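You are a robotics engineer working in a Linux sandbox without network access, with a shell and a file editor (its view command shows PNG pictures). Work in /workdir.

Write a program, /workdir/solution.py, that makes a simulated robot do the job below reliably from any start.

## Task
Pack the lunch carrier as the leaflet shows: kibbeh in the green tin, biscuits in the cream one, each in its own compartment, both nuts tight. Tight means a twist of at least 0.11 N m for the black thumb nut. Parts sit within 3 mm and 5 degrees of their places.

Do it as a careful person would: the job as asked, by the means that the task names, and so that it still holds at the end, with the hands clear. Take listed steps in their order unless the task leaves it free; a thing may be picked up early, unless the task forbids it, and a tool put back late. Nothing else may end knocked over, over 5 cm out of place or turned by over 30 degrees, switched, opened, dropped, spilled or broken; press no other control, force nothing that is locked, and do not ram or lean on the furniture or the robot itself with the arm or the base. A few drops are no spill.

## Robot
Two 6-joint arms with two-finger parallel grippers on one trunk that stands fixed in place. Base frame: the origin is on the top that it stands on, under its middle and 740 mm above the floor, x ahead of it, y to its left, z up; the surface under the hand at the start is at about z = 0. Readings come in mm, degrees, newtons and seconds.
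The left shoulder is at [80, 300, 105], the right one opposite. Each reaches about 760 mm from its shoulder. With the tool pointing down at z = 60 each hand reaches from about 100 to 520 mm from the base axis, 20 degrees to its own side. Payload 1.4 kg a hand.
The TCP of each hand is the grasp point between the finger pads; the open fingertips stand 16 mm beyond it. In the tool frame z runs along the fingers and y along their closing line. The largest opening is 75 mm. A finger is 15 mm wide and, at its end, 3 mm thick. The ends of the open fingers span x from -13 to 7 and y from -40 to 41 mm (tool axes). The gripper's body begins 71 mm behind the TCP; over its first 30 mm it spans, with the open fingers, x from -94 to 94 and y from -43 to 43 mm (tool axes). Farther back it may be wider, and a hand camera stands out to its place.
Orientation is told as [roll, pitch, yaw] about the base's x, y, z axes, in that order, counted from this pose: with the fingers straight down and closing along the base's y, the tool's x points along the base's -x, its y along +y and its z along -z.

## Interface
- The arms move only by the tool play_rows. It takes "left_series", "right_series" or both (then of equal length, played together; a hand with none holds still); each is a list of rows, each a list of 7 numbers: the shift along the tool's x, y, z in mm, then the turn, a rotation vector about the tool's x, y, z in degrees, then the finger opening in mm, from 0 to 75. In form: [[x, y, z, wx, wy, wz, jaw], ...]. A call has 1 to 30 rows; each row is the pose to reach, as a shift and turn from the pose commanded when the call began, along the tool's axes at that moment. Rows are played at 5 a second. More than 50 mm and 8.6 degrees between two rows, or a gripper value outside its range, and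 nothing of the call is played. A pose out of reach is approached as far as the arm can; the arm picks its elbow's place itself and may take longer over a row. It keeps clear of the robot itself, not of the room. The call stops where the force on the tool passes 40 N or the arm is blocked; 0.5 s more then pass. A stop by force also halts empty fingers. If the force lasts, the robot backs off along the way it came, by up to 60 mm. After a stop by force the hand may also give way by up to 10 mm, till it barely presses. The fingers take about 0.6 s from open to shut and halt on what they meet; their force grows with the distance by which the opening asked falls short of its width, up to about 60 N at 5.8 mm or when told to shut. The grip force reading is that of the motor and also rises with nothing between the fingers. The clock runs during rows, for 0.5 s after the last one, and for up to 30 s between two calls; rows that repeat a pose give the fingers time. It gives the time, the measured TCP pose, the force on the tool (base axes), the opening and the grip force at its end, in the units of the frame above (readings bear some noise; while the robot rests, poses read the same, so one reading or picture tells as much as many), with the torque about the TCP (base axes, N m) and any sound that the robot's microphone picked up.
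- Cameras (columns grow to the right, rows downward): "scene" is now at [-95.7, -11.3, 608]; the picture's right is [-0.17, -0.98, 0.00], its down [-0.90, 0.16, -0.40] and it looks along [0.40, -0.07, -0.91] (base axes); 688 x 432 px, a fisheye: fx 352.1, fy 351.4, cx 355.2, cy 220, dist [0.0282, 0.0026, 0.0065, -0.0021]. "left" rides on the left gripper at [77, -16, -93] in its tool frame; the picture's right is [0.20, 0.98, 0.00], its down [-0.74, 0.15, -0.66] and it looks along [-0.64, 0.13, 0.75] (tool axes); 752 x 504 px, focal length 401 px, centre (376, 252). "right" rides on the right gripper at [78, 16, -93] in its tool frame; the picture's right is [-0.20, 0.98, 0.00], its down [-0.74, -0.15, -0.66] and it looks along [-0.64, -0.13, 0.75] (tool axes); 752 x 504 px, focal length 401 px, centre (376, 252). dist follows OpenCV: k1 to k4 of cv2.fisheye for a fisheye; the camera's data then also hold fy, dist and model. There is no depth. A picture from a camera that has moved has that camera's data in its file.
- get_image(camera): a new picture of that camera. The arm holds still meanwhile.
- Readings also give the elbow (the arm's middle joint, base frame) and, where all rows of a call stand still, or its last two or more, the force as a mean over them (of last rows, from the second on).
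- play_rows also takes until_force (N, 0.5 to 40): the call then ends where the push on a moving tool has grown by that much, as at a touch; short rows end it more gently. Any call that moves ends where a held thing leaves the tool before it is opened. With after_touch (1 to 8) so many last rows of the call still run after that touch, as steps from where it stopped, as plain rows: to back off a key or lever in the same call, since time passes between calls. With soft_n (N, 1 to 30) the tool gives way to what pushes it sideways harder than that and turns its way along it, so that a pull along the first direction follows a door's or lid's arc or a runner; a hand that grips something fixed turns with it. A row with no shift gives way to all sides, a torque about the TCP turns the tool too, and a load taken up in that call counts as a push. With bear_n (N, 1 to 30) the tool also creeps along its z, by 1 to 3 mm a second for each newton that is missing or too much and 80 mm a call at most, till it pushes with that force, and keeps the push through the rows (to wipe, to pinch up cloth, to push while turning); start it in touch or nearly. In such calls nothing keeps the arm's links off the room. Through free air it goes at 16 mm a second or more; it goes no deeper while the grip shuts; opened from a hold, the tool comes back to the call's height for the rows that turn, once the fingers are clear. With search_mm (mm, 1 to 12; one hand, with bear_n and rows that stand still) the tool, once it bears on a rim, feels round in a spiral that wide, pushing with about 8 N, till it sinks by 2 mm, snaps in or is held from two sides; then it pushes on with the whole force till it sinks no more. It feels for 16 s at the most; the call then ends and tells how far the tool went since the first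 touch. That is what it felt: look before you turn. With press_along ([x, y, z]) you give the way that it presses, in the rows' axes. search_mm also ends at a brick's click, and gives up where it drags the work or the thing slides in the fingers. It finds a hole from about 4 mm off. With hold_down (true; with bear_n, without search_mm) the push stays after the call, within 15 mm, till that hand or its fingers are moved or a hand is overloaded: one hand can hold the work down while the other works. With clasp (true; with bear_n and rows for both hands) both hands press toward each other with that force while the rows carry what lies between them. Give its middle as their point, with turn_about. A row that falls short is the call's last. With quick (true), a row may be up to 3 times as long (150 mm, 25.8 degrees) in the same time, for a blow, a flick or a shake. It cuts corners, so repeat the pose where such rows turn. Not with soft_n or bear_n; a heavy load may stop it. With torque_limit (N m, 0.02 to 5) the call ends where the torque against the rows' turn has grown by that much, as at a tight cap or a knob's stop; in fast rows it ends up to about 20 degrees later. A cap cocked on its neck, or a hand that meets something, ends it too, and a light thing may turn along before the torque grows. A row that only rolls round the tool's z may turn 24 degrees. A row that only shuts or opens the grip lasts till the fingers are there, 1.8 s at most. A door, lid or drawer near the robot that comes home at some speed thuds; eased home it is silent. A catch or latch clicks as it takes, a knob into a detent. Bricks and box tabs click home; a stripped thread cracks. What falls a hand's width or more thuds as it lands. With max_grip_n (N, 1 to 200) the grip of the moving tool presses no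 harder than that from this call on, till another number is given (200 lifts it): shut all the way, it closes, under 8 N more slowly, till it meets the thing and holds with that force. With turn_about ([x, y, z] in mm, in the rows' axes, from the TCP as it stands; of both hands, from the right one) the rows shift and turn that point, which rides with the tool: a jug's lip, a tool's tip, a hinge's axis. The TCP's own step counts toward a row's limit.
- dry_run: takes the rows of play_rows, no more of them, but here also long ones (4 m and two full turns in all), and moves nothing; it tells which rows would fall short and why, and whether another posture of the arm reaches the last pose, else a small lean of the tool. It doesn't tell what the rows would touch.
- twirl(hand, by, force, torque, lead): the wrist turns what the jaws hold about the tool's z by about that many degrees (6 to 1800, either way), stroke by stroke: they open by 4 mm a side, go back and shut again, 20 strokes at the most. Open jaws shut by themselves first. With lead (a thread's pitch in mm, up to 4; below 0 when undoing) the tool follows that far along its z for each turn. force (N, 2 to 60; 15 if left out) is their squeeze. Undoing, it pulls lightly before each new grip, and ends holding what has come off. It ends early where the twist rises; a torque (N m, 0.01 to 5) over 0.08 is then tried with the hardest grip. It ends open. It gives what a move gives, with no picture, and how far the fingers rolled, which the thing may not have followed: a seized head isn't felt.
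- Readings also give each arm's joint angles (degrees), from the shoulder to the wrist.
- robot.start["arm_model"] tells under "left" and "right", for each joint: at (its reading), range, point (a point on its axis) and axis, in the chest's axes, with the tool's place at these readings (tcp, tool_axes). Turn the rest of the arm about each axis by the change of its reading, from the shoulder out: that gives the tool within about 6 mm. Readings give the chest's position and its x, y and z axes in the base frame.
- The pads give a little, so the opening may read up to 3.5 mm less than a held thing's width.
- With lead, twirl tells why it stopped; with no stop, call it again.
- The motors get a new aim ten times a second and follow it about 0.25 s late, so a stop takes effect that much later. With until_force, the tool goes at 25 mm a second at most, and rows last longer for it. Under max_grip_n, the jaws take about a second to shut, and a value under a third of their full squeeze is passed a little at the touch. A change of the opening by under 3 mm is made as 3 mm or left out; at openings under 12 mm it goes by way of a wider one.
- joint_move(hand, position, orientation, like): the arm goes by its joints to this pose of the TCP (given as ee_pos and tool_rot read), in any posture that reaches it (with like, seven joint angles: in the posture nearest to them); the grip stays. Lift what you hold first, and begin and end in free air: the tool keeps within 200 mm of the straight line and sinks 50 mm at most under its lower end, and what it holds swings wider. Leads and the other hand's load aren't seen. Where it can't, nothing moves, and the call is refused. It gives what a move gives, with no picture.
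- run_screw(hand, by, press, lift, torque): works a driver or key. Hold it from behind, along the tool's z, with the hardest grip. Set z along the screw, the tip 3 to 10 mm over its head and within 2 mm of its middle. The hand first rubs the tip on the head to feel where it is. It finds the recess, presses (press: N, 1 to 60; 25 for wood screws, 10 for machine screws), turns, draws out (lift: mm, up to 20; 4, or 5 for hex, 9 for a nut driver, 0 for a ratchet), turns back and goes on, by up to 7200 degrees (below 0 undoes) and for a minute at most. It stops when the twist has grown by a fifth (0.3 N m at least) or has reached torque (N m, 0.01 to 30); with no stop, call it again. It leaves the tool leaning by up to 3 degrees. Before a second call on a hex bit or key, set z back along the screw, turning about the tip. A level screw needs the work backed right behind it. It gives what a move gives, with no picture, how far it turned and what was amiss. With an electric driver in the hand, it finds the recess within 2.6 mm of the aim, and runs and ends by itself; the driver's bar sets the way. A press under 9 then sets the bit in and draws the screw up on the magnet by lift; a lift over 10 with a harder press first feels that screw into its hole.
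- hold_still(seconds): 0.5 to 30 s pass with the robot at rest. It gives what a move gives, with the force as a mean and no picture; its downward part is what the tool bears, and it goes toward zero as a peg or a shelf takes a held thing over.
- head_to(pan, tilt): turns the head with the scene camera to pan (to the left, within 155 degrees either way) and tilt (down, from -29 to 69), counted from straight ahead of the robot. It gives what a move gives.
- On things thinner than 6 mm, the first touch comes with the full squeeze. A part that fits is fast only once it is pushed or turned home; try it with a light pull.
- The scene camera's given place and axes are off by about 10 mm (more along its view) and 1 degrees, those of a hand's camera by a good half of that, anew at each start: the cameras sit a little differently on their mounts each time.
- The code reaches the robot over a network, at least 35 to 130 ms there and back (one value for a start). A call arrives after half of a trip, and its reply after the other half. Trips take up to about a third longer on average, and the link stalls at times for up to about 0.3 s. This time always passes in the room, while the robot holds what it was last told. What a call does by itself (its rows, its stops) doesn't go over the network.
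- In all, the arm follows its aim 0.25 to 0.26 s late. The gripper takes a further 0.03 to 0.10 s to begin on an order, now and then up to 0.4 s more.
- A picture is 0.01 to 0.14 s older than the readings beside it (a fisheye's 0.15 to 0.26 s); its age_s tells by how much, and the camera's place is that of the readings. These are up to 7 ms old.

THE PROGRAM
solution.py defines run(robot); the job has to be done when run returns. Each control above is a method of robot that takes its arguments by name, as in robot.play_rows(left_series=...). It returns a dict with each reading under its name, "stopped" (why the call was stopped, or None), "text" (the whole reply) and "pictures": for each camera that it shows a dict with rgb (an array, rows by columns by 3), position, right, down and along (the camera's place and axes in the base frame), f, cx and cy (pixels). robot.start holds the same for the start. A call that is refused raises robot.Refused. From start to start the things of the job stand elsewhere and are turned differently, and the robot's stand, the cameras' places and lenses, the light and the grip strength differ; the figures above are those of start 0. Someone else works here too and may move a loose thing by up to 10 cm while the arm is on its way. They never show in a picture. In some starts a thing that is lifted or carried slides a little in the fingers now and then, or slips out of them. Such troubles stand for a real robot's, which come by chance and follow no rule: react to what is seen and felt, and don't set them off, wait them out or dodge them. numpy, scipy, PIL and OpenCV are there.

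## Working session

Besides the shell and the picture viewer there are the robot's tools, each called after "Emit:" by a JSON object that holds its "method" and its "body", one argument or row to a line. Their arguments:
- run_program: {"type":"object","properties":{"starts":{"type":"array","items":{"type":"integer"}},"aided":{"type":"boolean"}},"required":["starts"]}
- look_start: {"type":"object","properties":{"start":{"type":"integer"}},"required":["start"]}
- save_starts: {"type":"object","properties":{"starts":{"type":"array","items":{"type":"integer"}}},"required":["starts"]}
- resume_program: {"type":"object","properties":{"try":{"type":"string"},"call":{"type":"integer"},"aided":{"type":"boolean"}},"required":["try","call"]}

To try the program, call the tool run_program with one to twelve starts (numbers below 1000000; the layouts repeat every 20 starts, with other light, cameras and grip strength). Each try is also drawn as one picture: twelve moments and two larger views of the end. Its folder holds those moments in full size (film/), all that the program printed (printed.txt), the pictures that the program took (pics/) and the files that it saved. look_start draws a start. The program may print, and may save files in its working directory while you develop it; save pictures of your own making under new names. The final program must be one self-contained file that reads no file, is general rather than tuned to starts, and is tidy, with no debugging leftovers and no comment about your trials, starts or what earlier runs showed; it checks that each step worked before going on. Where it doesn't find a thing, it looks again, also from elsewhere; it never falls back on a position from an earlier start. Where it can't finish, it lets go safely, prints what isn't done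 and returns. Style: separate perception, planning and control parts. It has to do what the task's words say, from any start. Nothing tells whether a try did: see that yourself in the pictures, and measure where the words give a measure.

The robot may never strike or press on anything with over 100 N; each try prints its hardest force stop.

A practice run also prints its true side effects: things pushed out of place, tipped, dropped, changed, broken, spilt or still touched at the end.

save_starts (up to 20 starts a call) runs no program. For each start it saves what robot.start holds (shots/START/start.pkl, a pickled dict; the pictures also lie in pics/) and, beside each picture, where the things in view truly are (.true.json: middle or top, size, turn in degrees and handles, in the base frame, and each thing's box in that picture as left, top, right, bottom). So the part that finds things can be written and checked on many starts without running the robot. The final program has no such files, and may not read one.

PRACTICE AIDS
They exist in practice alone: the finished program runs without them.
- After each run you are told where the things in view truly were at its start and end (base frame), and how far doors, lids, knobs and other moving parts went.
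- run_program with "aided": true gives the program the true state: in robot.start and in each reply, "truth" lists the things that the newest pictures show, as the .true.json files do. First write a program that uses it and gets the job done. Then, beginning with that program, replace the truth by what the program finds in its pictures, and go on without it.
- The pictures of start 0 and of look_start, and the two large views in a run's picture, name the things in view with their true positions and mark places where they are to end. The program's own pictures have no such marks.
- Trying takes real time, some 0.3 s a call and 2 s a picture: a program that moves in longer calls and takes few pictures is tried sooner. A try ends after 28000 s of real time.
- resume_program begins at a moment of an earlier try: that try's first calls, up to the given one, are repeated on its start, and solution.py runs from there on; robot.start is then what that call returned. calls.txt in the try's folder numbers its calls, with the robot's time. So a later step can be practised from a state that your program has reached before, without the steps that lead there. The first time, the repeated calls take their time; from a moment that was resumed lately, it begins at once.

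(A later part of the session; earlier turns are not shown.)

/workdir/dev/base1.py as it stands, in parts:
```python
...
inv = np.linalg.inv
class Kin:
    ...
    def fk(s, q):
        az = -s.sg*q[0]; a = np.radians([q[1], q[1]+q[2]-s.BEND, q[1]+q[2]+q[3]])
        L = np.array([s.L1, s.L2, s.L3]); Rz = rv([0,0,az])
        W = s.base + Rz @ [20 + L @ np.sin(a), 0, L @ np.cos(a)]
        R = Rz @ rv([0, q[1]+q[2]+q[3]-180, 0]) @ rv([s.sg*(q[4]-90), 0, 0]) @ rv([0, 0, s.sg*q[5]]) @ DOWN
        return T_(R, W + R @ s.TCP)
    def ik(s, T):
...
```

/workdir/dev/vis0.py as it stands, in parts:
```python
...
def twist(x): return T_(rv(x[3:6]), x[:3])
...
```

```bash
cd /workdir; cat dev/vis0.py; cat dev/dims.py; cat shots/0/pics/*.true.json | head -150; ls shots/0/pics
```

```text
import numpy as np, cv2
from base1 import *
class Pic:
    def __init__(s, rgb, T, f=401.1, cx=375.5, cy=251.5):
        s.rgb = rgb; s.T = T; s.f, s.cx, s.cy = f, cx, cy
        s.img = cv2.GaussianBlur(np.sqrt(rgb.astype(np.float32)*255), (0,0), 0.8)
    def proj(s, C):
        z = np.maximum(C[...,2], 1.0)
        return np.stack([s.cx + s.f*C[...,0]/z, s.cy + s.f*C[...,1]/z], -1)
    def ray(s, uv):
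        uv = np.asarray(uv, float)
        return np.stack([(uv[...,0]-s.cx)/s.f, (uv[...,1]-s.cy)/s.f, np.ones(uv.shape[:-1])], -1)
    def profile(s, uv, n, reach):
        t = np.arange(-reach-1, reach+1.01, 1.0); tan = n[:, ::-1]*[1,-1]; acc = 0
        for k in (-1.5, 0, 1.5):
            xy = (uv[:,None] + k*tan[:,None] + t[None,:,None]*n[:,None]).astype(np.float32)
            acc = acc + cv2.remap(s.img, xy[...,0], xy[...,1], cv2.INTER_LINEAR, borderMode=cv2.BORDER_REPLICATE)
        return np.linalg.norm(acc[:,2:]-acc[:,:-2], axis=2)/6
def peaks(g, reach, K=4):
    m = (g[:,1:-1] > g[:,:-2]) & (g[:,1:-1] >= g[:,2:])
    v = np.where(m, g[:,1:-1], 0); idx = np.argsort(-v, axis=1)[:, :K]; r = np.arange(len(g))[:,None]
    a, b, c = g[r, idx], g[r, idx+1], g[r, idx+2]
    return idx+1-reach + 0.5*(a-c)/np.minimum(a-2*b+c, -1e-6)*(v[r, idx] > 0), v[r, idx]
def app(T, P): return P @ T[:3,:3].T + T[:3,3]
def twist(x): return T_(rv(x[3:6]), x[:3])
def seg(a, b, n):
    t = (np.arange(n)+.5)/n; a = np.array(a, float); b = np.array(b, float)
    return a + t[:,None]*(b-a), np.tile((b-a)/np.linalg.norm(b-a), (n,1))
def circ(c, r, n, a0=0, a1=360):
    a = np.radians(a0+(np.arange(n)+.5)/n*(a1-a0)); z = 0*a
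    return np.array(c, float)+r*np.stack([np.cos(a), np.sin(a), z], 1), np.stack([-np.sin(a), np.cos(a), z], 1)
def cat(L): return tuple(np.concatenate(x) for x in zip(*L))
def normals(pic, C, D):
    uv = pic.proj(C); d = pic.proj(C+0.2*D)-uv; d /= np.linalg.norm(d, axis=1, keepdims=True)+1e-9
    return uv, d[:, ::-1]*[1,-1]
def draw(rgb, uv, col=(255,0,255), z=1):
    for p in uv: cv2.circle(rgb, (int((p[0]+.5)*z*16-8), int((p[1]+.5)*z*16-8)), 16, col, -1, cv2.LINE_AA, 4)
import sys; sys.path.insert(0,'/workdir/dev')
from vis0 import *
from scipy.optimize import least_squares
from PIL import Image
np.set_printoptions(suppress=True,linewidth=170)
EF,XF=pickle.load(open('/workdir/dev/finger3.pkl','rb'))
def finger_mask(pic,M,gap):
    m=np.zeros((504,752),np.uint8)
    V=np.array([[6,0,15],[6,4,15],[-7,0,15],[-7,3,15],[-14,0,5],[6,9,-18],[-54,0,-40],[-54,14,-40],[6,0,-18]]); V2=np.array([[6,0,-18],[6,9,-18],[6,25,-53],[6,0,-80],[6,25,-80],[-70,0,-70],[-54,0,-40],[-54,14,-40]])
    for sg in (1,-1):
        for W in (V,V2): cv2.fillConvexPoly(m,cv2.convexHull(pic.proj(app(inv(M),(W+[0,gap/2,0])*[1,sg,1])).astype(np.int32)),1)
    return cv2.dilate(m,np.ones((7,7)))
def cross_z(P,eye,z): t=(z-P[:,2])/(eye[2]-P[:,2]); return P+t[:,None]*(eye-P)
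def hid(P,eye,c,r,z0,z1):
    d=eye-P; t=np.linspace(0,1,40)[None,1:]*np.clip((z1-P[:,2])/d[:,2],0,1)[:,None]
    Q=P[:,None]+t[...,None]*d[:,None]
    return ((np.hypot(Q[...,0]-c[0],Q[...,1]-c[1])<r-.3)&(Q[...,2]>z0)&(Q[...,2]<z1-.05)).any(1)
def rod(a,b,r,eye,n):
    P,D=seg(a,b,n); s=np.cross(D,eye-P); s/=np.linalg.norm(s,axis=1,keepdims=True)
    return cat([(P+r*s,D),(P-r*s,D)])
def tin(d,eye):
    az=np.degrees(np.arctan2(eye[1],eye[0])); out=[]
    def add(pd,vis=None,k=0): out.append((*pd,np.ones(len(pd[0]),bool) if vis is None else vis))
    add(circ([0,0,d['zr']],d['ro'],30,az+75,az+285)); add(circ([0,0,40],d['ri'],20,az-80,az+80))
    pd=circ([0,0,0],60,12,az-55,az+55); add(pd,np.full(12,np.hypot(*eye[:2])>110))
    for sg in (1,-1):
        for r,n in ((d['re'],20),(d['rh'],10)):
            pd=circ([sg*d['a'],0,d['ze']],r,n); add(pd,~hid(pd[0],eye,[0,0],61,0,40)&((pd[0][:,0]*sg>71.5)))
        e=np.degrees(np.arctan2(eye[1],eye[0]-sg*78)); pd=circ([sg*d['a'],0,d['zb']],d['re'],8,e-70,e+70); add(pd,~hid(pd[0],eye,[0,0],61,0,40)&((pd[0][:,0]*sg>72)))
        for s2 in (1,-1):
            for pd in (seg([sg*5,s2*d['wd'],d['zd']],[sg*54,s2*d['wd'],d['zd']],6),seg([s2*d['wd'],sg*5,d['zd']],[s2*d['wd'],sg*54,d['zd']],6)):
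                add(pd,np.hypot(*cross_z(pd[0],eye,40)[:,:2].T)<55)
    return cat(out)
def frame(d,eye):
    out=[]
    def add(pd,vis=None): out.append((*pd,np.ones(len(pd[0]),bool) if vis is None else vis))
    pd=circ([0,0,d['zp']],63,60); add(pd,abs(pd[0][:,1])>13)
    for sg in (1,-1):
        add(rod([sg*d['a'],0,16],[sg*d['a'],0,106],d['rp'],eye,12))
        e=np.degrees(np.arctan2(eye[1],eye[0]-sg*78)); add(circ([sg*d['a'],0,112],d['rt'],3,e+150,e+210))
        add(seg([sg*88,-8,d['zp']],[sg*88,8,d['zp']],4))
        for s2 in (1,-1): add(seg([sg*65,s2*d['wt'],d['zp']],[sg*86,s2*d['wt'],d['zp']],4))
    return cat(out)
def handle(d,eye):
    out=[]
    def add(pd,vis=None): out.append((*pd,np.ones(len(pd[0]),bool) if vis is None else vis))
    add(rod([-20,0,d['zg']],[20,0,d['zg']],d['rg'],eye,10))
    for sg in (1,-1):
        add(circ([sg*78,0,d['zt']],11,16,90-90*sg-110,90-90*sg+110)); add(circ([sg*78,0,d['zt']],d['rh'],10))
        add(rod([sg*d['xw'],0,10],[sg*d['xw'],0,36],d['rw'],eye,5))
        add(seg([sg*d['xi'],-7,d['zt']],[sg*d['xi'],7,d['zt']],4))
        for s2 in (1,-1): add(seg([sg*42,s2*d['w'],d['zt']],[sg*68,s2*d['w'],d['zt']],5))
    return cat(out)
def lid(d,eye):
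    out=[]; az=np.degrees(np.arctan2(eye[1],eye[0]))
    def add(pd,vis=None): out.append((*pd,np.ones(len(pd[0]),bool) if vis is None else vis))
    add(circ([0,0,d['zt']],60,60)); add(circ([0,0,28],d['rk'],12,az+100,az+260)); add(rod([0,0,21],[0,0,27],d['rk'],eye,2))
    add(circ([0,0,d['zb']],60,16,az-50,az+50))
    return cat(out)
M=dict(tin=(tin,dict(zr=39.5,ro=60,ri=57,a=78,re=9,rh=4,ze=33,zb=21,wd=1,zd=14),'enamel tin',20,dict(ro=.01,re=.01,a=.5)),
 frame=(frame,dict(zp=8,a=78,rp=3,rt=2.3,wt=10),'lunch carrier frame',56,{}),
 handle=(handle,dict(zg=47,rg=7,zt=5,rh=3.7,xw=40,rw=2.5,xi=35,w=9),'carrying handle',27,{}),
 lid=(lid,dict(zt=7,rk=10,zb=3),'carrier lid',14,{}))
kind=sys.argv[1]; fn,d0,tname,hz,fix=M[kind]; keys=list(d0); V=[]
for run,s in (('004',0),('005',3),('005',8),('005',10),('005',19)):
    L=pickle.load(open(f'/workdir/runs/{run}_start{s}/log.pkl','rb')); tr=json.load(open(f'/workdir/shots/{s}/pics/000_scene.true.json'))['things']
    for i,l in enumerate(L):
        if {'green':'tin','cream':'tin'}.get(l['tag'],l['tag'])!=kind: continue
        Mt=cam_mount(l['side'])@twist(XF[2*s+(l['side']=='right')]); pic=Pic(l['pic']['rgb'],l['T']@Mt); pic.mask=finger_mask(pic,Mt,l['gap'])
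        ts=[t for t in tr if t['name']==tname]; t=min(ts,key=lambda t:np.linalg.norm(np.array(t['centre'][:2])-app(pic.T,np.array([0,-45,190.]))[:2]))
        O=T_(rv([0,0,t['yaw']]),np.array(t['centre'])-[0,0,hz]); pic.O=O; pic.C=inv(pic.T)@O; pic.l=l; pic.Mt=Mt; pic.s=s; pic.i=i; V.append(pic)
def pts(pic,C,d,eye=None):
    P,D,vis=fn(d,inv(C)[:3,3] if eye is None else eye); return P,D,vis
def clear(pic,uv):
    u=np.round(uv).astype(int); ok=(u[...,0]>2)&(u[...,0]<749)&(u[...,1]>2)&(u[...,1]<501)
    return ok&(pic.mask[np.clip(u[...,1],0,503),np.clip(u[...,0],0,751)]==0)
for pic in V:
    gx=cv2.Sobel(pic.img,cv2.CV_32F,1,0)/8; gy=cv2.Sobel(pic.img,cv2.CV_32F,0,1)/8
    A=[cv2.GaussianBlur(x.sum(2),(0,0),2.5) for x in (gx*gx,gx*gy,gy*gy)]; best=(-1,)
    G=np.stack(np.meshgrid(np.arange(-24,24.1,1.5),np.arange(-24,24.1,1.5),np.arange(-15,15.1,3),indexing='ij'),-1).reshape(-1,3)
    for yaw in (-5,-2.5,0,2.5,5):
        C=pic.C@twist([0,0,0,0,0,yaw]); P,D,vis=pts(pic,C,d0); P,D=P[vis],D[vis]; uv,n=normals(pic,app(C,P),D@C[:3,:3].T)
        U=pic.proj(app(C,P[None]+G[:,None])); ok=clear(pic,U); u=np.clip(U[...,0].round().astype(int),0,751); w=np.clip(U[...,1].round().astype(int),0,503)
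        a,b,c=A[0][w,u],A[1][w,u],A[2][w,u]; e=np.maximum(a*n[:,0]**2+2*b*n[:,0]*n[:,1]+c*n[:,1]**2,0); t=np.sqrt(np.maximum(a+c-e,0)); e=np.sqrt(e)
        sc=((np.maximum(e-t,0)/(e+3)-.15)*ok).mean(1)
        if sc.max()>best[0]: best=(sc.max(),C@twist([*G[sc.argmax()],0,0,0]))
    pic.C=best[1]
dv=np.array([d0[k] for k in keys],float); dv0=dv.copy(); ds=np.array([fix.get(k,3) for k in keys])
for reach in (10,8,6,5,4,3,3,2,2):
    H=np.diag(1/ds**2); g=(dv0-dv)/ds**2; rec=[]
    for pic in V:
        eye=inv(pic.C)[:3,3]; P,D,vis=pts(pic,pic.C,dict(zip(keys,dv))); uv,n=normals(pic,app(pic.C,P),D@pic.C[:3,:3].T)
        o,w=peaks(pic.profile(uv,n,reach+1),reach+1); k=np.argmax(w*np.exp(-.5*(o/reach*1.5)**2),1); r=np.arange(len(k)); o=o[r,k]; ok=vis&clear(pic,uv)&(w[r,k]>2)
        J=np.array([((pic.proj(app(pic.C@twist(e*1e-3),P))-uv)*n).sum(1)/1e-3 for e in np.eye(6)]).T
        Jd=np.array([((pic.proj(app(pic.C,fn(dict(zip(keys,dv+e*1e-3)),eye)[0]))-uv)*n).sum(1)/1e-3 for e in np.eye(len(dv))]).T
        x=np.zeros(6); P0=np.diag(1/np.array([10,10,10,3,3,3.])**2)
        for _ in range(6):
            W=ok/(1+((o-J@x)/(reach/4))**2); Hx=J.T@(J*W[:,None])+P0; x=np.linalg.solve(Hx,J.T@(W*o))
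        Bm=J.T@(Jd*W[:,None]); H+=Jd.T@(Jd*W[:,None])-Bm.T@np.linalg.solve(Hx,Bm); g+=Jd.T@(W*(o-J@x)); rec.append((x,Hx,Bm)); pic.q=(W.sum()/max(1,(vis&clear(pic,uv)).sum()),ok.sum()); pic.sd=np.sqrt(np.diag(inv(Hx)))
    dd=np.linalg.solve(H,g)*(reach<=6); dv+=dd
    for pic,(x,Hx,Bm) in zip(V,rec): pic.C=pic.C@twist(x-np.linalg.solve(Hx,Bm@dd))
print(dict(zip(keys,np.round(dv,2).tolist())))
S=[]; out=[]
for pic in V:
    Tt=pic.O@inv(pic.C)@inv(pic.Mt); T=pic.l['T']
    out.append(dict(s=pic.s,side=pic.l['side'],q=pic.l['q'],T=T,Tt=Tt,sd=pic.sd,qual=pic.q,O=pic.O,C=pic.C,Mt=pic.Mt,kind=kind))
    if len(sys.argv)>2: print(pic.s,pic.i,pic.l['side'][0],np.round(pic.l['q']).astype(int),'dp',np.round(Tt[:3,3]-T[:3,3],1),'dR',np.round(np.degrees(Rot.from_matrix(Tt[:3,:3]@T[:3,:3].T).as_rotvec()),1),np.round(pic.q,2))
    im=pic.rgb.copy(); P,D,vis=pts(pic,pic.C,dict(zip(keys,dv))); uv=pic.proj(app(pic.C,P)); draw(im,uv[vis&clear(pic,uv)]); S.append(im[::-1,::-1][170:])
pickle.dump(out,open(f'/tmp/poses_{kind}.pkl','wb'))
S=S[::max(1,len(S)//6)][:6]
Image.fromarray(np.vstack([np.hstack(S[i:i+2]) for i in (0,2,4)])).save(f'/tmp/{kind}.png')
{"time_s": 0.0, "things": [{"name": "lunch carrier frame", "centre": [216.0, 31.0, 56.0], "size": [176.0, 126.0, 112.0], "yaw": -1.0, "tilt": 0, "foot_top_z": [0.0, 112.0]}, {"name": "enamel tin", "centre": [256.0, 302.0, 28.0], "size": [174.0, 120.0, 40.0], "yaw": 120.0, "tilt": 0, "foot_top_z": [8.0, 48.0]}, {"name": "enamel tin", "centre": [426.0, 300.0, 28.0], "size": [174.0, 120.0, 40.0], "yaw": -90.0, "tilt": 0, "foot_top_z": [8.0, 48.0], "box": [200, 31, 528, 269]}, {"name": "kibbeh ball", "centre": [154.0, -101.0, 13.0], "size": [34.0, 34.0, 26.0], "yaw": -18.0, "tilt": 0, "foot_top_z": [0.0, 26.0]}, {"name": "maamoul biscuit", "centre":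 [237.0, -173.0, 21.0], "size": [34.0, 34.0, 26.0], "yaw": -90.0, "tilt": 0, "foot_top_z": [8.0, 34.0]}, {"name": "kibbeh ball", "centre": [307.0, -108.0, 21.0], "size": [34.0, 34.0, 26.0], "yaw": -90.0, "tilt": 0, "foot_top_z": [8.0, 34.0]}, {"name": "maamoul biscuit", "centre": [307.0, -173.0, 21.0], "size": [34.0, 34.0, 26.0], "yaw": -90.0, "tilt": 0, "foot_top_z": [8.0, 34.0]}, {"name": "kibbeh ball", "centre": [400.0, 0.0, 13.0], "size": [34.0, 34.0, 26.0], "yaw": 87.0, "tilt": 0, "foot_top_z": [0.0, 26.0]}, {"name": "maamoul biscuit", "centre": [401.0, -169.0, 21.0], "size": [34.0, 34.0, 26.0], "yaw": -36.0, "tilt": 0, "foot_top_z": [8.0, 34.0]}, {"name": "kibbeh ball", "centre": [472.0, 25.0, 13.0], "size": [34.0, 34.0, 26.0], "yaw": -31.0, "tilt": 0, "foot_top_z": [0.0, 26.0]}, {"name": "maamoul biscuit", "centre": [419.0, 132.0, 13.0], "size": [34.0, 34.0, 26.0], "yaw": -26.0, "tilt": 0, "foot_top_z": [0.0, 26.0], "box": [13, 4, 103, 82]}, {"name": "carrier lid", "centre": [425.0, -293.0, 22.0], "size": [120.0, 120.0, 28.0], "yaw": -90.0, "tilt": 0, "foot_top_z": [8.0, 36.0]}, {"name": "carrying handle", "centre": [315.0, -283.0, 35.0], "size": [178.0, 22.0, 54.0], "yaw": -90.0, "tilt": 0, "foot_top_z": [8.0, 62.0]}, {"name": "black thumb nut", "centre": [252.0, -255.0, 18.0], "size": [26.0, 26.0, 19.0], "yaw": 6.0, "tilt": 0, "foot_top_z": [8.0, 27.0]}, {"name": "black thumb nut", "centre": [205.0, -327.0, 18.0], "size": [26.0, 26.0, 19.0], "yaw": -176.0, "tilt": 0, "foot_top_z": [8.0, 27.0]}, {"name": "tin board", "centre": [350.0, 300.0, 4.0], "size": [240.0, 310.0, 8.0], "yaw": -90.0, "tilt": 0, "foot_top_z": [0.0, 8.0], "box": [156, 0, 698, 274]}]}{"time_s": 0.0, "things": [{"name": "lunch carrier frame", "centre": [216.0, 31.0, 56.0], "size": [176.0, 126.0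, 112.0], "yaw": -1.0, "tilt": 0, "foot_top_z": [0.0, 112.0]}, {"name": "enamel tin", "centre": [256.0, 302.0, 28.0], "size": [174.0, 120.0, 40.0], "yaw": 120.0, "tilt": 0, "foot_top_z": [8.0, 48.0]}, {"name": "enamel tin", "centre": [426.0, 300.0, 28.0], "size": [174.0, 120.0, 40.0], "yaw": -90.0, "tilt": 0, "foot_top_z": [8.0, 48.0]}, {"name": "kibbeh ball", "centre": [154.0, -101.0, 13.0], "size": [34.0, 34.0, 26.0], "yaw": -18.0, "tilt": 0, "foot_top_z": [0.0, 26.0]}, {"name": "maamoul biscuit", "centre": [237.0, -173.0, 21.0], "size": [34.0, 34.0, 26.0], "yaw": -90.0, "tilt": 0, "foot_top_z": [8.0, 34.0]}, {"name": "kibbeh ball", "centre": [307.0, -108.0, 21.0], "size": [34.0, 34.0, 26.0], "yaw": -90.0, "tilt": 0, "foot_top_z": [8.0, 34.0]}, {"name": "maamoul biscuit", "centre": [307.0, -173.0, 21.0], "size": [34.0, 34.0, 26.0], "yaw": -90.0, "tilt": 0, "foot_top_z": [8.0, 34.0]}, {"name": "kibbeh ball", "centre": [400.0, 0.0, 13.0], "size": [34.0, 34.0, 26.0], "yaw": 87.0, "tilt": 0, "foot_top_z": [0.0, 26.0]}, {"name": "maamoul biscuit", "centre": [401.0, -169.0, 21.0], "size": [34.0, 34.0, 26.0], "yaw": -36.0, "tilt": 0, "foot_top_z": [8.0, 34.0], "box": [596, 56, 681, 131]}, {"name": "kibbeh ball", "centre": [472.0, 25.0, 13.0], "size": [34.0, 34.0, 26.0], "yaw": -31.0, "tilt": 0, "foot_top_z": [0.0, 26.0]}, {"name": "maamoul biscuit", "centre": [419.0, 132.0, 13.0], "size": [34.0, 34.0, 26.0], "yaw": -26.0, "tilt": 0, "foot_top_z": [0.0, 26.0]}, {"name": "carrier lid", "centre": [425.0, -293.0, 22.0], "size": [120.0, 120.0, 28.0], "yaw": -90.0, "tilt": 0, "foot_top_z": [8.0, 36.0], "box": [291, 57, 505, 251]}, {"name": "carrying handle", "centre": [315.0, -283.0, 35.0], "size": [178.0, 22.0, 54.0], "yaw": -90.0, "tilt": 0, "foot_top_z": [8.0, 62.0]}, {"name": "black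 thumb nut", "centre": [252.0, -255.0, 18.0], "size": [26.0, 26.0, 19.0], "yaw": 6.0, "tilt": 0, "foot_top_z": [8.0, 27.0]}, {"name": "black thumb nut", "centre": [205.0, -327.0, 18.0], "size": [26.0, 26.0, 19.0], "yaw": -176.0, "tilt": 0, "foot_top_z": [8.0, 27.0]}, {"name": "tin board", "centre": [350.0, 300.0, 4.0], "size": [240.0, 310.0, 8.0], "yaw": -90.0, "tilt": 0, "foot_top_z": [0.0, 8.0]}]}{"time_s": 0.0, "things": [{"name": "lunch carrier frame", "centre": [216.0, 31.0, 56.0], "size": [176.0, 126.0, 112.0], "yaw": -1.0, "tilt": 0, "foot_top_z": [0.0, 112.0], "box": [273, 137, 340, 250]}, {"name": "enamel tin", "centre": [256.0, 302.0, 28.0], "size": [174.0, 120.0, 40.0], "yaw": 120.0, "tilt": 0, "foot_top_z": [8.0, 48.0], "box": [133, 170, 205, 235]}, {"name": "enamel tin", "centre": [426.0, 300.0, 28.0], "size": [174.0, 120.0, 40.0], "yaw": -90.0, "tilt": 0, "foot_top_z": [8.0, 48.0], "box": [139, 106, 215, 165]}, {"name": "kibbeh ball", "centre": [154.0, -101.0, 13.0], "size": [34.0, 34.0, 26.0], "yaw": -18.0, "tilt": 0, "foot_top_z": [0.0, 26.0], "box": [371, 212, 390, 231]}, {"name": "maamoul biscuit", "centre": [237.0, -173.0, 21.0], "size": [34.0, 34.0, 26.0], "yaw": -90.0, "tilt": 0, "foot_top_z": [8.0, 34.0], "box": [399, 167, 417, 186]}, {"name": "kibbeh ball", "centre": [307.0, -108.0, 21.0], "size": [34.0, 34.0, 26.0], "yaw": -90.0, "tilt": 0, "foot_top_z": [8.0, 34.0], "box": [360, 141, 377, 159]}, {"name": "maamoul biscuit", "centre": [307.0, -173.0, 21.0], "size": [34.0, 34.0, 26.0], "yaw": -90.0, "tilt": 0, "foot_top_z": [8.0, 34.0], "box": [391, 138, 408, 157]}, {"name": "kibbeh ball", "centre": [400.0, 0.0, 13.0], "size": [34.0, 34.0, 26.0], "yaw": 87.0, "tilt": 0, "foot_top_z": [0.0, 26.0], "box": [303, 116, 319, 134]}, {"name": "maamoul biscuit",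 "centre": [401.0, -169.0, 21.0], "size": [34.0, 34.0, 26.0], "yaw": -36.0, "tilt": 0, "foot_top_z": [8.0, 34.0], "box": [380, 106, 396, 122]}, {"name": "kibbeh ball", "centre": [472.0, 25.0, 13.0], "size": [34.0, 34.0, 26.0], "yaw": -31.0, "tilt": 0, "foot_top_z": [0.0, 26.0], "box": [289, 94, 304, 111]}, {"name": "maamoul biscuit", "centre": [419.0, 132.0, 13.0], "size": [34.0, 34.0, 26.0], "yaw": -26.0, "tilt": 0, "foot_top_z": [0.0, 26.0], "box": [243, 121, 259, 138]}, {"name": "carrier lid", "centre": [425.0, -293.0, 22.0], "size": [120.0, 120.0, 28.0], "yaw": -90.0, "tilt": 0, "foot_top_z": [8.0, 36.0], "box": [412, 82, 464, 123]}, {"name": "carrying handle", "centre": [315.0, -283.0, 35.0], "size": [178.0, 22.0, 54.0], "yaw": -90.0, "tilt": 0, "foot_top_z": [8.0, 62.0], "box": [407, 121, 486, 152]}, {"name": "black thumb nut", "centre": [252.0, -255.0, 18.0], "size": [26.0, 26.0, 19.0], "yaw": 6.0, "tilt": 0, "foot_top_z": [8.0, 27.0], "box": [439, 157, 453, 171]}, {"name": "black thumb nut", "centre": [205.0, -327.0, 18.0], "size": [26.0, 26.0, 19.0], "yaw": -176.0, "tilt": 0, "foot_top_z": [8.0, 27.0], "box": [479, 172, 493, 187]}, {"name": "tin board", "centre": [350.0, 300.0, 4.0], "size": [240.0, 310.0, 8.0], "yaw": -90.0, "tilt": 0, "foot_top_z": [0.0, 8.0], "box": [127, 106, 235, 241]}]}000_left.json
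000_left.png
000_left.true.json
000_right.json
000_right.png
000_right.true.json
000_scene.json
000_scene.png
000_scene.true.json
```

View /workdir/start0/pics/000_scene.png

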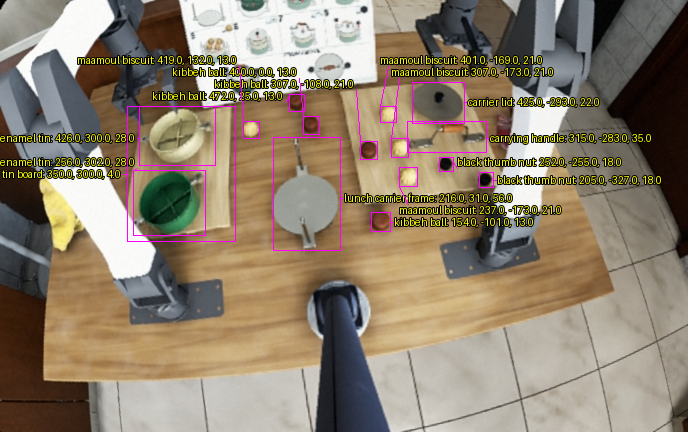

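```bash
cd /workdir; cat solution.py | tail -50; cat dev/showlog.py dev/crop.py dev/errfit.py; cat start0/pics/000_scene.json; ls runs/005_start8 runs/005_start8/pics | head -60; cat runs/005_start8/calls.txt | head
```

```text
        return s.play(Ts[1:], **kw)
    def shot(s, tag=''):
        o = s.r.get_image(camera=s.side); p = o['pictures'][s.side]
        LOG.append(dict(side=s.side, tag=tag, T=s.T.copy(), q=s.q.copy(), gap=s.o[s.side+'_finger_gap'], pic=p, truth=o.get('truth'), force=s.o[s.side+'_force']))
        return p
    def view(s, target, dist, yaw, pitch, px=(376, 150)):
        R = rv([0,0,yaw]) @ rv([0,-pitch,0]) @ DOWN
        d = np.array([(px[0]-376)/401.1, (px[1]-252)/401.1, 1]); d *= dist/np.linalg.norm(d)
        return T_(R, np.array(target, float) - R @ (cam_mount(s.side) @ [*d, 1])[:3])
def save(): pickle.dump(LOG, open('log.pkl', 'wb'))
def run(robot):
    L = A(robot, 'left'); Rr = A(robot, 'right')
    tr = robot.start['truth']; tr = tr['things'] if isinstance(tr, dict) else tr
    def high(a, T):
        p = T[:3,3]; d = p[:2]-a.k.base[:2]; az = np.degrees(np.arctan2(d[1], d[0])); r = min(np.linalg.norm(d), 380)
        return T_(rv([0,0,az]) @ rv([0,-20,0]) @ DOWN, [*(a.k.base[:2]+d/np.linalg.norm(d)*r), 210])
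    def look(a, tag, target, dist, dyaw, pitch, px=(376,150), via=True):
        d = np.array(target[:2])-a.k.base[:2]; az = np.degrees(np.arctan2(d[1], d[0]))
        for extra in (0, 5, 10, 15, 20, 30):
            T = a.view(target, dist, az+dyaw, pitch+extra, px)
            if a.k.margin(T) > 2: break
        else:
            print('skip', tag); return
        if via: a.joint(high(a, a.cmd), verbose=False); a.joint(high(a, T), verbose=False)
        print(tag, end=' '); a.joint(T); a.shot(tag)
    get = lambda n: [t['centre'] for t in tr if t['name'] == n]
    try:
        for a in (L, Rr):
            a.joint(T_(rv([0,0,-a.k.sg*45]) @ DOWN, [230, a.k.sg*240, 160]))
            for j in (75, 40, 20, 0):
                a.play([a.cmd]*2, jaw=j, verbose=False); a.shot('finger')
            a.jaw = 75; a.joint(T_(DOWN, [230, a.k.sg*450, 160]))
        F = get('lunch carrier frame')[0]
        for a in (L, Rr):
            for k, (dy, p) in enumerate([(0,0), (-50,10), (50,10), (0,15)]):
                look(a, 'frame', [F[0], F[1], 40], 240, dy, p, via=k == 0)
            if a is L:
                for c in get('enamel tin'):
                    for k, (dy, p) in enumerate([(0,0), (-70,0), (70,0), (0,20)]):
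                        look(a, 'tin', c, 200, dy, p, via=k == 0)
            else:
                for n in ('carrying handle', 'carrier lid'):
                    for k, (dy, p) in enumerate([(0,0), (-70,0), (70,0)]):
                        look(a, n.split()[1], get(n)[0], 210, dy, p, via=k == 0)
            a.joint(high(a, a.cmd)); a.joint(T_(rv([0,0,a.k.sg*60]) @ rv([0,-15,0]) @ DOWN, [200, a.k.sg*540, 190]))
        for pan, tilt in [(0, 60), (-45, 69), (30, 60)]:
            robot.head_to(pan=pan, tilt=tilt); o = robot.get_image(camera='scene')
            LOG.append(dict(side='scene', tag='scene', pic=o['pictures']['scene'], truth=o['truth']))
    finally:
        save()
import sys, pickle, numpy as np, cv2
from PIL import Image
# usage: showlog.py run cols scale idx...
L = pickle.load(open(f'/workdir/runs/{sys.argv[1]}/log.pkl','rb')); cols=int(sys.argv[2]); sc=float(sys.argv[3])
idx=[int(i) for i in sys.argv[4:]] or range(len(L))
w,h=int(752*sc),int(504*sc)
S=np.zeros((h*((len(idx)+cols-1)//cols),w*cols,3),np.uint8)
for k,i in enumerate(idx):
    im=L[i]['pic']['rgb']
    if im.shape[0]==504: im=im[::-1,::-1]
    im=cv2.resize(np.ascontiguousarray(im),(w,h),interpolation=cv2.INTER_AREA if sc<1 else cv2.INTER_CUBIC)
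    cv2.putText(im,f"{i} {L[i]['side']} {L[i]['tag']}",(5,h-8),0,0.5,(255,0,255),1)
    S[(k//cols)*h:(k//cols+1)*h,(k%cols)*w:(k%cols+1)*w]=im
Image.fromarray(S).save('/tmp/a.png')
import sys, pickle, numpy as np, cv2
from PIL import Image
# usage: crop.py run cols "idx,x0,y0,x1,y1,zoom[,gamma]"...   (coordinates in the upright picture)
L = pickle.load(open(f'/workdir/runs/{sys.argv[1]}/log.pkl','rb')); cols=int(sys.argv[2]); ims=[]
for a in sys.argv[3:]:
    v=[float(x) for x in a.split(',')]; i,x0,y0,x1,y1=map(int,v[:5]); z=v[5]; g=v[6] if len(v)>6 else 1
    im=L[i]['pic']['rgb']
    if im.shape[0]==504: im=im[::-1,::-1]
    im=(255*(im[y0:y1,x0:x1]/255.)**g).astype(np.uint8)
    ims.append(cv2.resize(im,None,fx=z,fy=z,interpolation=cv2.INTER_CUBIC))
w=max(i.shape[1] for i in ims); h=max(i.shape[0] for i in ims)
S=np.zeros((h*((len(ims)+cols-1)//cols),w*cols,3),np.uint8)
for k,im in enumerate(ims): S[(k//cols)*h:(k//cols)*h+im.shape[0],(k%cols)*w:(k%cols)*w+im.shape[1]]=im
Image.fromarray(S).save('/tmp/a.png')
import sys; sys.path.insert(0,'/workdir/dev')
from vis0 import *
from scipy.optimize import least_squares
np.set_printoptions(suppress=True,linewidth=170,precision=1)
D=[d for k in ('tin','frame','handle') for d in pickle.load(open(f'/tmp/poses_{k}.pkl','rb')) if d['qual'][0]>(.69 if k=='tin' else .59)]
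def lg(T): return np.r_[T[:3,3],np.degrees(Rot.from_matrix(T[:3,:3]).as_rotvec())]
for mode in ('joints','joints+base','joints+base+tool','joints+tool'):
  print(mode)
  for s in (0,8,10,19):
    Ds=[d for d in D if d['s']==s]; objs=sorted({tuple(np.round(d['O'][:2,3])) for d in Ds})
    def res(x,raw=False):
        r=[]
        for d in Ds:
            a=x[:15] if d['side']=='left' else x[15:30]; k=Kin(d['side']); o=x[31+3*objs.index(tuple(np.round(d['O'][:2,3]))):][:3]
            q=k.ik(d['T']); T=k.fk(q+a[:6]); T[:3,3]+=a[6:9]; T=T@twist(a[9:15])
            O=d['O']@twist([o[0],o[1],x[30]*(d['kind']=='frame'),0,0,o[2]])
            e=lg(inv(d['C'])@inv(T@d['Mt'])@O); r.append(e if raw else e/[.6,.6,.6,.4,.4,.4])
        if raw: return np.array(r)
        sd=[3]*6+[15 if 'base' in mode else .01]*3+([15]*3+[3]*3 if 'tool' in mode else [.5]*3+[.2]*3)
        return np.r_[np.ravel(r),x[:30]/np.tile(sd,2),x[30]/5,x[31:]/.3]
    sol=least_squares(res,np.zeros(31+3*len(objs)),loss='soft_l1'); r=res(sol.x,True)
    print(' ',s,round(sol.cost),np.sqrt((r**2).mean(0)),'L',sol.x[:15],'dz',sol.x[30].round(1))
{"position": [-95.7, -11.3, 608.0], "right": [-0.1735, -0.9848, 0.0], "down": [-0.9009, 0.1587, -0.404], "along": [0.3979, -0.0701, -0.9148], "f": 352.1, "cx": 355.2, "cy": 220.0, "fy": 351.4, "dist": [0.0282, 0.0026, 0.0065, -0.0021], "model": "fisheye", "age_s": 0.192}runs/005_start8:
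calls.txt
film
film.png
log.pkl
pics
printed.txt
solution.py

runs/005_start8/pics:
000_left.json
000_left.png
000_right.json
000_right.png
000_scene.json
000_scene.png
003_left.json
003_left.png
005_left.json
005_left.png
008_left.json
008_left.png
010_left.json
010_left.png
015_right.json
015_right.png
017_right.json
017_right.png
019_right.json
019_right.png
021_right.json
021_right.png
028_left.json
028_left.png
030_left.json
030_left.png
033_left.json
033_left.png
035_left.json
035_left.png
040_left.json
040_left.png
042_left.json
042_left.png
045_left.json
045_left.png
047_left.json
047_left.png
052_left.json
052_left.png
054_left.json
054_left.png
057_left.json
057_left.png
059_left.json
059_left.png
067_right.json
067_right.png
069_right.json
069_right.png
1 1.9 s play_rows
2 2.9 s play_rows
3 2.9 s get_image
4 4.1 s play_rows
5 4.1 s get_image
6 5.3 s play_rows
7 5.3 s get_image
8 6.5 s play_rows
9 6.6 s get_image
10 8.3 s play_rows
```

```bash
cd /workdir; python -c "
import pickle
L=pickle.load(open('runs/004_start0/log.pkl','rb'))
print([(i,l['side'][0],l['tag']) for i,l in enumerate(L)])
L=pickle.load(open('runs/005_start8/log.pkl','rb'))
print([(i,l['side'][0],l['tag']) for i,l in enumerate(L)])
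"; python dev/showlog.py 005_start8 2 1 8 12 21 24
```

```text
[(0, 'l', 'finger'), (1, 'l', 'finger'), (2, 'l', 'finger'), (3, 'l', 'finger'), (4, 'r', 'finger'), (5, 'r', 'finger'), (6, 'r', 'finger'), (7, 'r', 'finger'), (8, 'l', 'frame'), (9, 'l', 'frame'), (10, 'l', 'frame'), (11, 'l', 'frame'), (12, 'l', 'post'), (13, 'l', 'post'), (14, 'l', 'green'), (15, 'l', 'green'), (16, 'l', 'green'), (17, 'l', 'green'), (18, 'l', 'cream'), (19, 'l', 'cream'), (20, 'l', 'cream'), (21, 'l', 'cream'), (22, 'l', 'biscuit'), (23, 'l', 'kibbeh'), (24, 'r', 'frame'), (25, 'r', 'handle'), (26, 'r', 'handle'), (27, 'r', 'handle'), (28, 'r', 'handle'), (29, 'r', 'handle'), (30, 'r', 'lid'), (31, 'r', 'lid'), (32, 'r', 'lid'), (33, 'r', 'nut'), (34, 'r', 'nut')]
[(0, 'l', 'finger'), (1, 'l', 'finger'), (2, 'l', 'finger'), (3, 'l', 'finger'), (4, 'r', 'finger'), (5, 'r', 'finger'), (6, 'r', 'finger'), (7, 'r', 'finger'), (8, 'l', 'frame'), (9, 'l', 'frame'), (10, 'l', 'frame'), (11, 'l', 'frame'), (12, 'l', 'tin'), (13, 'l', 'tin'), (14, 'l', 'tin'), (15, 'l', 'tin'), (16, 'l', 'tin'), (17, 'l', 'tin'), (18, 'l', 'tin'), (19, 'l', 'tin'), (20, 'r', 'frame'), (21, 'r', 'frame'), (22, 'r', 'frame'), (23, 'r', 'frame'), (24, 'r', 'handle'), (25, 'r', 'handle'), (26, 'r', 'handle'), (27, 'r', 'lid'), (28, 'r', 'lid'), (29, 'r', 'lid'), (30, 's', 'scene'), (31, 's', 'scene'), (32, 's', 'scene')]
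```

View /tmp/a.png

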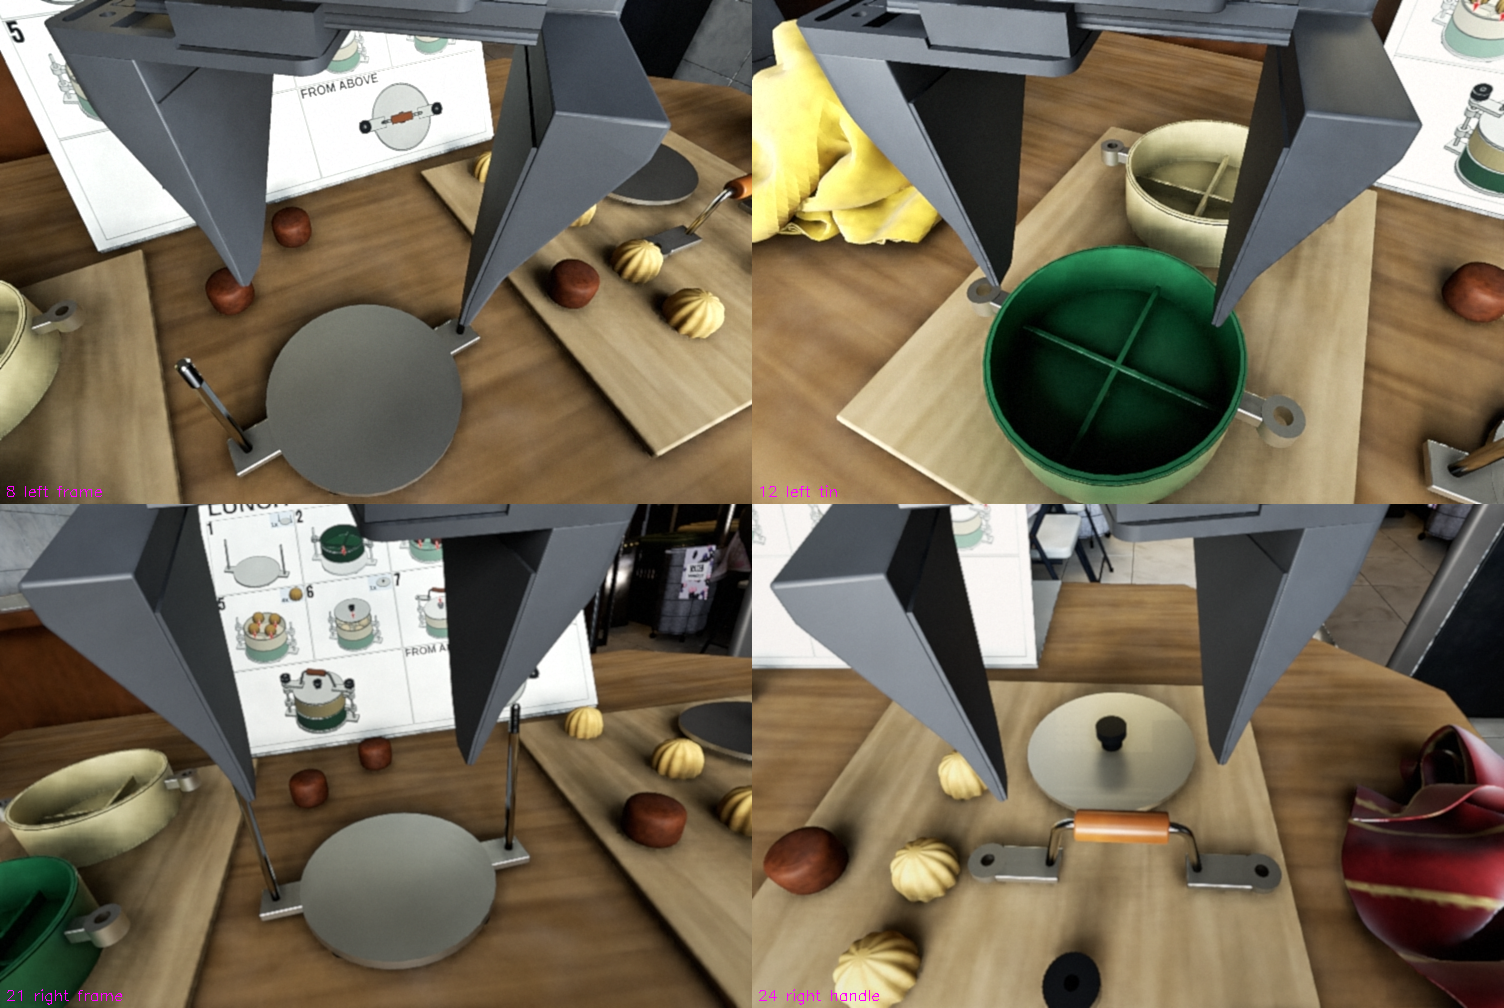

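```bash
cd /workdir; ls /tmp/poses_*; mkdir -p src exp; cat > dev/cal0.py <<'EOF'
import sys; sys.path.insert(0,'/workdir/dev')
from vis0 import *
from scipy.optimize import least_squares
np.set_printoptions(suppress=True,linewidth=170,precision=2)
EF,XF=pickle.load(open('/workdir/dev/finger3.pkl','rb'))
D=[d for k in ('tin','frame','handle') for d in pickle.load(open(f'/tmp/poses_{k}.pkl','rb')) if d['qual'][0]>(.69 if k=='tin' else .59)]
def lg(T): return np.r_[T[:3,3],np.degrees(Rot.from_matrix(T[:3,:3]).as_rotvec())]
out={}
for s in (0,3,8,10,19):
    Ds=[d for d in D if d['s']==s]; objs=sorted({tuple(np.round(d['O'][:2,3])) for d in Ds})
    def res(x,raw=False):
        r=[]
        for d in Ds:
            a=x[:9] if d['side']=='left' else x[9:18]; k=Kin(d['side']); o=x[19+3*objs.index(tuple(np.round(d['O'][:2,3]))):][:3]
            q=k.ik(d['T']); T=k.fk(q+a[:6]); T[:3,3]+=a[6:9]
            O=d['O']@twist([o[0],o[1],x[18]*(d['kind']=='frame'),0,0,o[2]])
            e=lg(inv(d['C'])@inv(T@d['Mt'])@O); r.append(e if raw else e/[.6,.6,.6,.4,.4,.4])
        if raw: return np.array(r)
        sd=[.5,.5,.5,1.5,1.5,3]+[15]*3
        return np.r_[np.ravel(r),x[:18]/np.tile(sd,2),(x[18]-2.5)/1,x[19:]/.3]
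    sol=least_squares(res,np.zeros(19+3*len(objs)),loss='soft_l1'); r=res(sol.x,True)
    print(' ',s,[sum(d['side']==k for d in Ds) for k in ('left','right')],round(sol.cost),np.sqrt((r**2).mean(0)),'\nL',sol.x[:9],'\nR',sol.x[9:18],'dz',sol.x[18].round(1))
    out[s]={k:(np.round(sol.x[9*i:9*i+9],3).tolist(),np.round(XF[2*s+i],3).tolist()) for i,k in enumerate(('left','right'))}
pickle.dump(out,open('/workdir/dev/cal0.pkl','wb')); print(out[0])
EOF
python dev/cal0.py; python - <<'EOF'
import json,numpy as np
for s in range(20):
    tr=json.load(open(f'/workdir/shots/{s}/pics/000_scene.true.json'))['things']
    F=[t for t in tr if 'frame' in t['name']][0]; c=np.array(F['centre'][:2]); a=np.radians(F['yaw']); u=78*np.array([np.cos(a),np.sin(a)])
    dl=[int(np.linalg.norm(p-[60,300])) for p in (c,c+u,c-u)]; dr=[int(np.linalg.norm(p-[60,-300])) for p in (c,c+u,c-u)]
    T=[t['centre'][:2] for t in tr if 'enamel' in t['name']]
    print(s,c,F['yaw'],'L',dl,'R',dr,T)
EOF
```

```text
/tmp/poses_frame.pkl
/tmp/poses_handle.pkl
/tmp/poses_lid.pkl
/tmp/poses_tin.pkl
  0 [10, 4] 36 [0.56 0.61 0.44 0.56 0.38 0.24] 
L [-0.2  -0.29 -0.01 -0.53 -1.6   4.1  -2.1   4.42 -2.03] 
R [ 0.9  -0.8   0.19  0.18  2.16 -1.78  1.35  3.67 -3.36] dz 3.5
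  3 [6, 0] 12 [0.32 0.5  0.58 0.57 0.3  0.24] 
L [ 0.13 -0.01 -0.03 -1.17 -1.25  1.57 -5.08  2.4  -0.38] 
R [-0.  0.  0. -0. -0.  0.  0.  0. -0.] dz 3.3
  8 [12, 4] 40 [0.74 0.57 0.51 0.65 0.29 0.27] 
L [-0.05 -0.11 -0.09 -0.73  0.85  2.93 -3.56  0.04 -1.3 ] 
R [ 0.43  0.11 -0.67 -1.63  0.77  2.53 -9.2  -0.15 -3.06] dz 1.8
  10 [11, 5] 39 [0.63 0.45 0.63 0.52 0.55 0.21] 
L [ -0.21   0.01  -0.17  -2.88  -0.89  -1.06 -12.84   0.67   0.19] 
R [-0.2   0.14 -0.47  0.65 -0.3  -2.32  0.1   3.09 -3.33] dz 1.3
  19 [10, 7] 47 [0.67 0.62 0.77 0.6  0.48 0.26] 
L [ 0.42 -0.11  0.07  1.45  1.22 -3.22  6.25 -2.87 -2.78] 
R [ 0.22 -0.06 -0.12  0.12 -0.3   4.5   0.54 -2.56 -2.57] dz 2.6
{'left': ([-0.201, -0.29, -0.006, -0.534, -1.598, 4.104, -2.102, 4.423, -2.026], [2.278, -1.14, 3.442, 0.357, -0.219, 0.024, 0.0]), 'right': ([0.902, -0.796, 0.19, 0.185, 2.161, -1.781, 1.347, 3.674, -3.358], [-0.487, -6.312, -5.582, 1.064, 0.04, 0.134, 0.0])}
0 [216.  31.] -1.0 L [310, 357, 278] R [365, 404, 341] [[256.0, 302.0], [426.0, 300.0]]
1 [197.  63.] 176.0 L [273, 239, 323] R [387, 373, 417] [[193.0, 356.0], [357.0, 362.0]]
2 [326. 207.] -47.0 L [281, 352, 215] R [572, 551, 602] [[292.0, 542.0], [494.0, 513.0]]
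3 [189.  31.] 179.0 L [298, 272, 340] R [355, 336, 389] [[211.0, 254.0], [369.0, 163.0]]
4 [287. 153.] 116.0 L [270, 207, 339] R [506, 557, 463] [[224.0, 400.0], [401.0, 459.0]]
5 [294.  97.] -101.0 L [309, 355, 279] R [460, 388, 534] [[267.0, 412.0], [510.0, 401.0]]
6 [293. 190.] -83.0 L [257, 306, 225] R [542, 478, 609] [[267.0, 448.0], [427.0, 429.0]]
7 [ 251. -147.] -89.0 L [486, 559, 414] R [244, 206, 298] [[245.0, 150.0], [426.0, 100.0]]
8 [302. 115.] -83.0 L [304, 363, 256] R [480, 420, 544] [[257.0, 351.0], [409.0, 361.0]]
9 [290. 190.] -90.0 L [254, 297, 232] R [541, 471, 612] [[263.0, 454.0], [414.0, 445.0]]
10 [365. 104.] -15.0 L [362, 437, 289] R [506, 540, 482] [[274.0, 350.0], [426.0, 350.0]]
11 [252. -91.] -93.0 L [435, 505, 369] R [283, 229, 347] [[224.0, 150.0], [376.0, 150.0]]
12 [307. 101.] -40.0 L [317, 395, 239] R [470, 466, 488] [[274.0, 350.0], [434.0, 309.0]]
13 [311. -58.] -84.0 L [437, 506, 370] R [348, 306, 401] [[246.0, 229.0], [416.0, 184.0]]
14 [286.  66.] 5.0 L [325, 379, 282] R [430, 480, 388] [[250.0, 400.0], [426.0, 350.0]]
15 [256.  93.] -92.0 L [285, 344, 236] R [439, 369, 511] [[274.0, 350.0], [469.0, 418.0]]
16 [211. -46.] 101.0 L [377, 301, 453] R [295, 357, 242] [[224.0, 200.0], [375.0, 184.0]]
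17 [178. 157.] 88.0 L [185, 137, 249] R [471, 548, 396] [[218.0, 402.0], [377.0, 345.0]]
18 [347. 126.] 164.0 L [335, 261, 411] R [513, 495, 542] [[274.0, 350.0], [513.0, 400.0]]
19 [291.  12.] -90.0 L [369, 432, 312] R [388, 328, 453] [[244.0, 311.0], [479.0, 302.0]]
```

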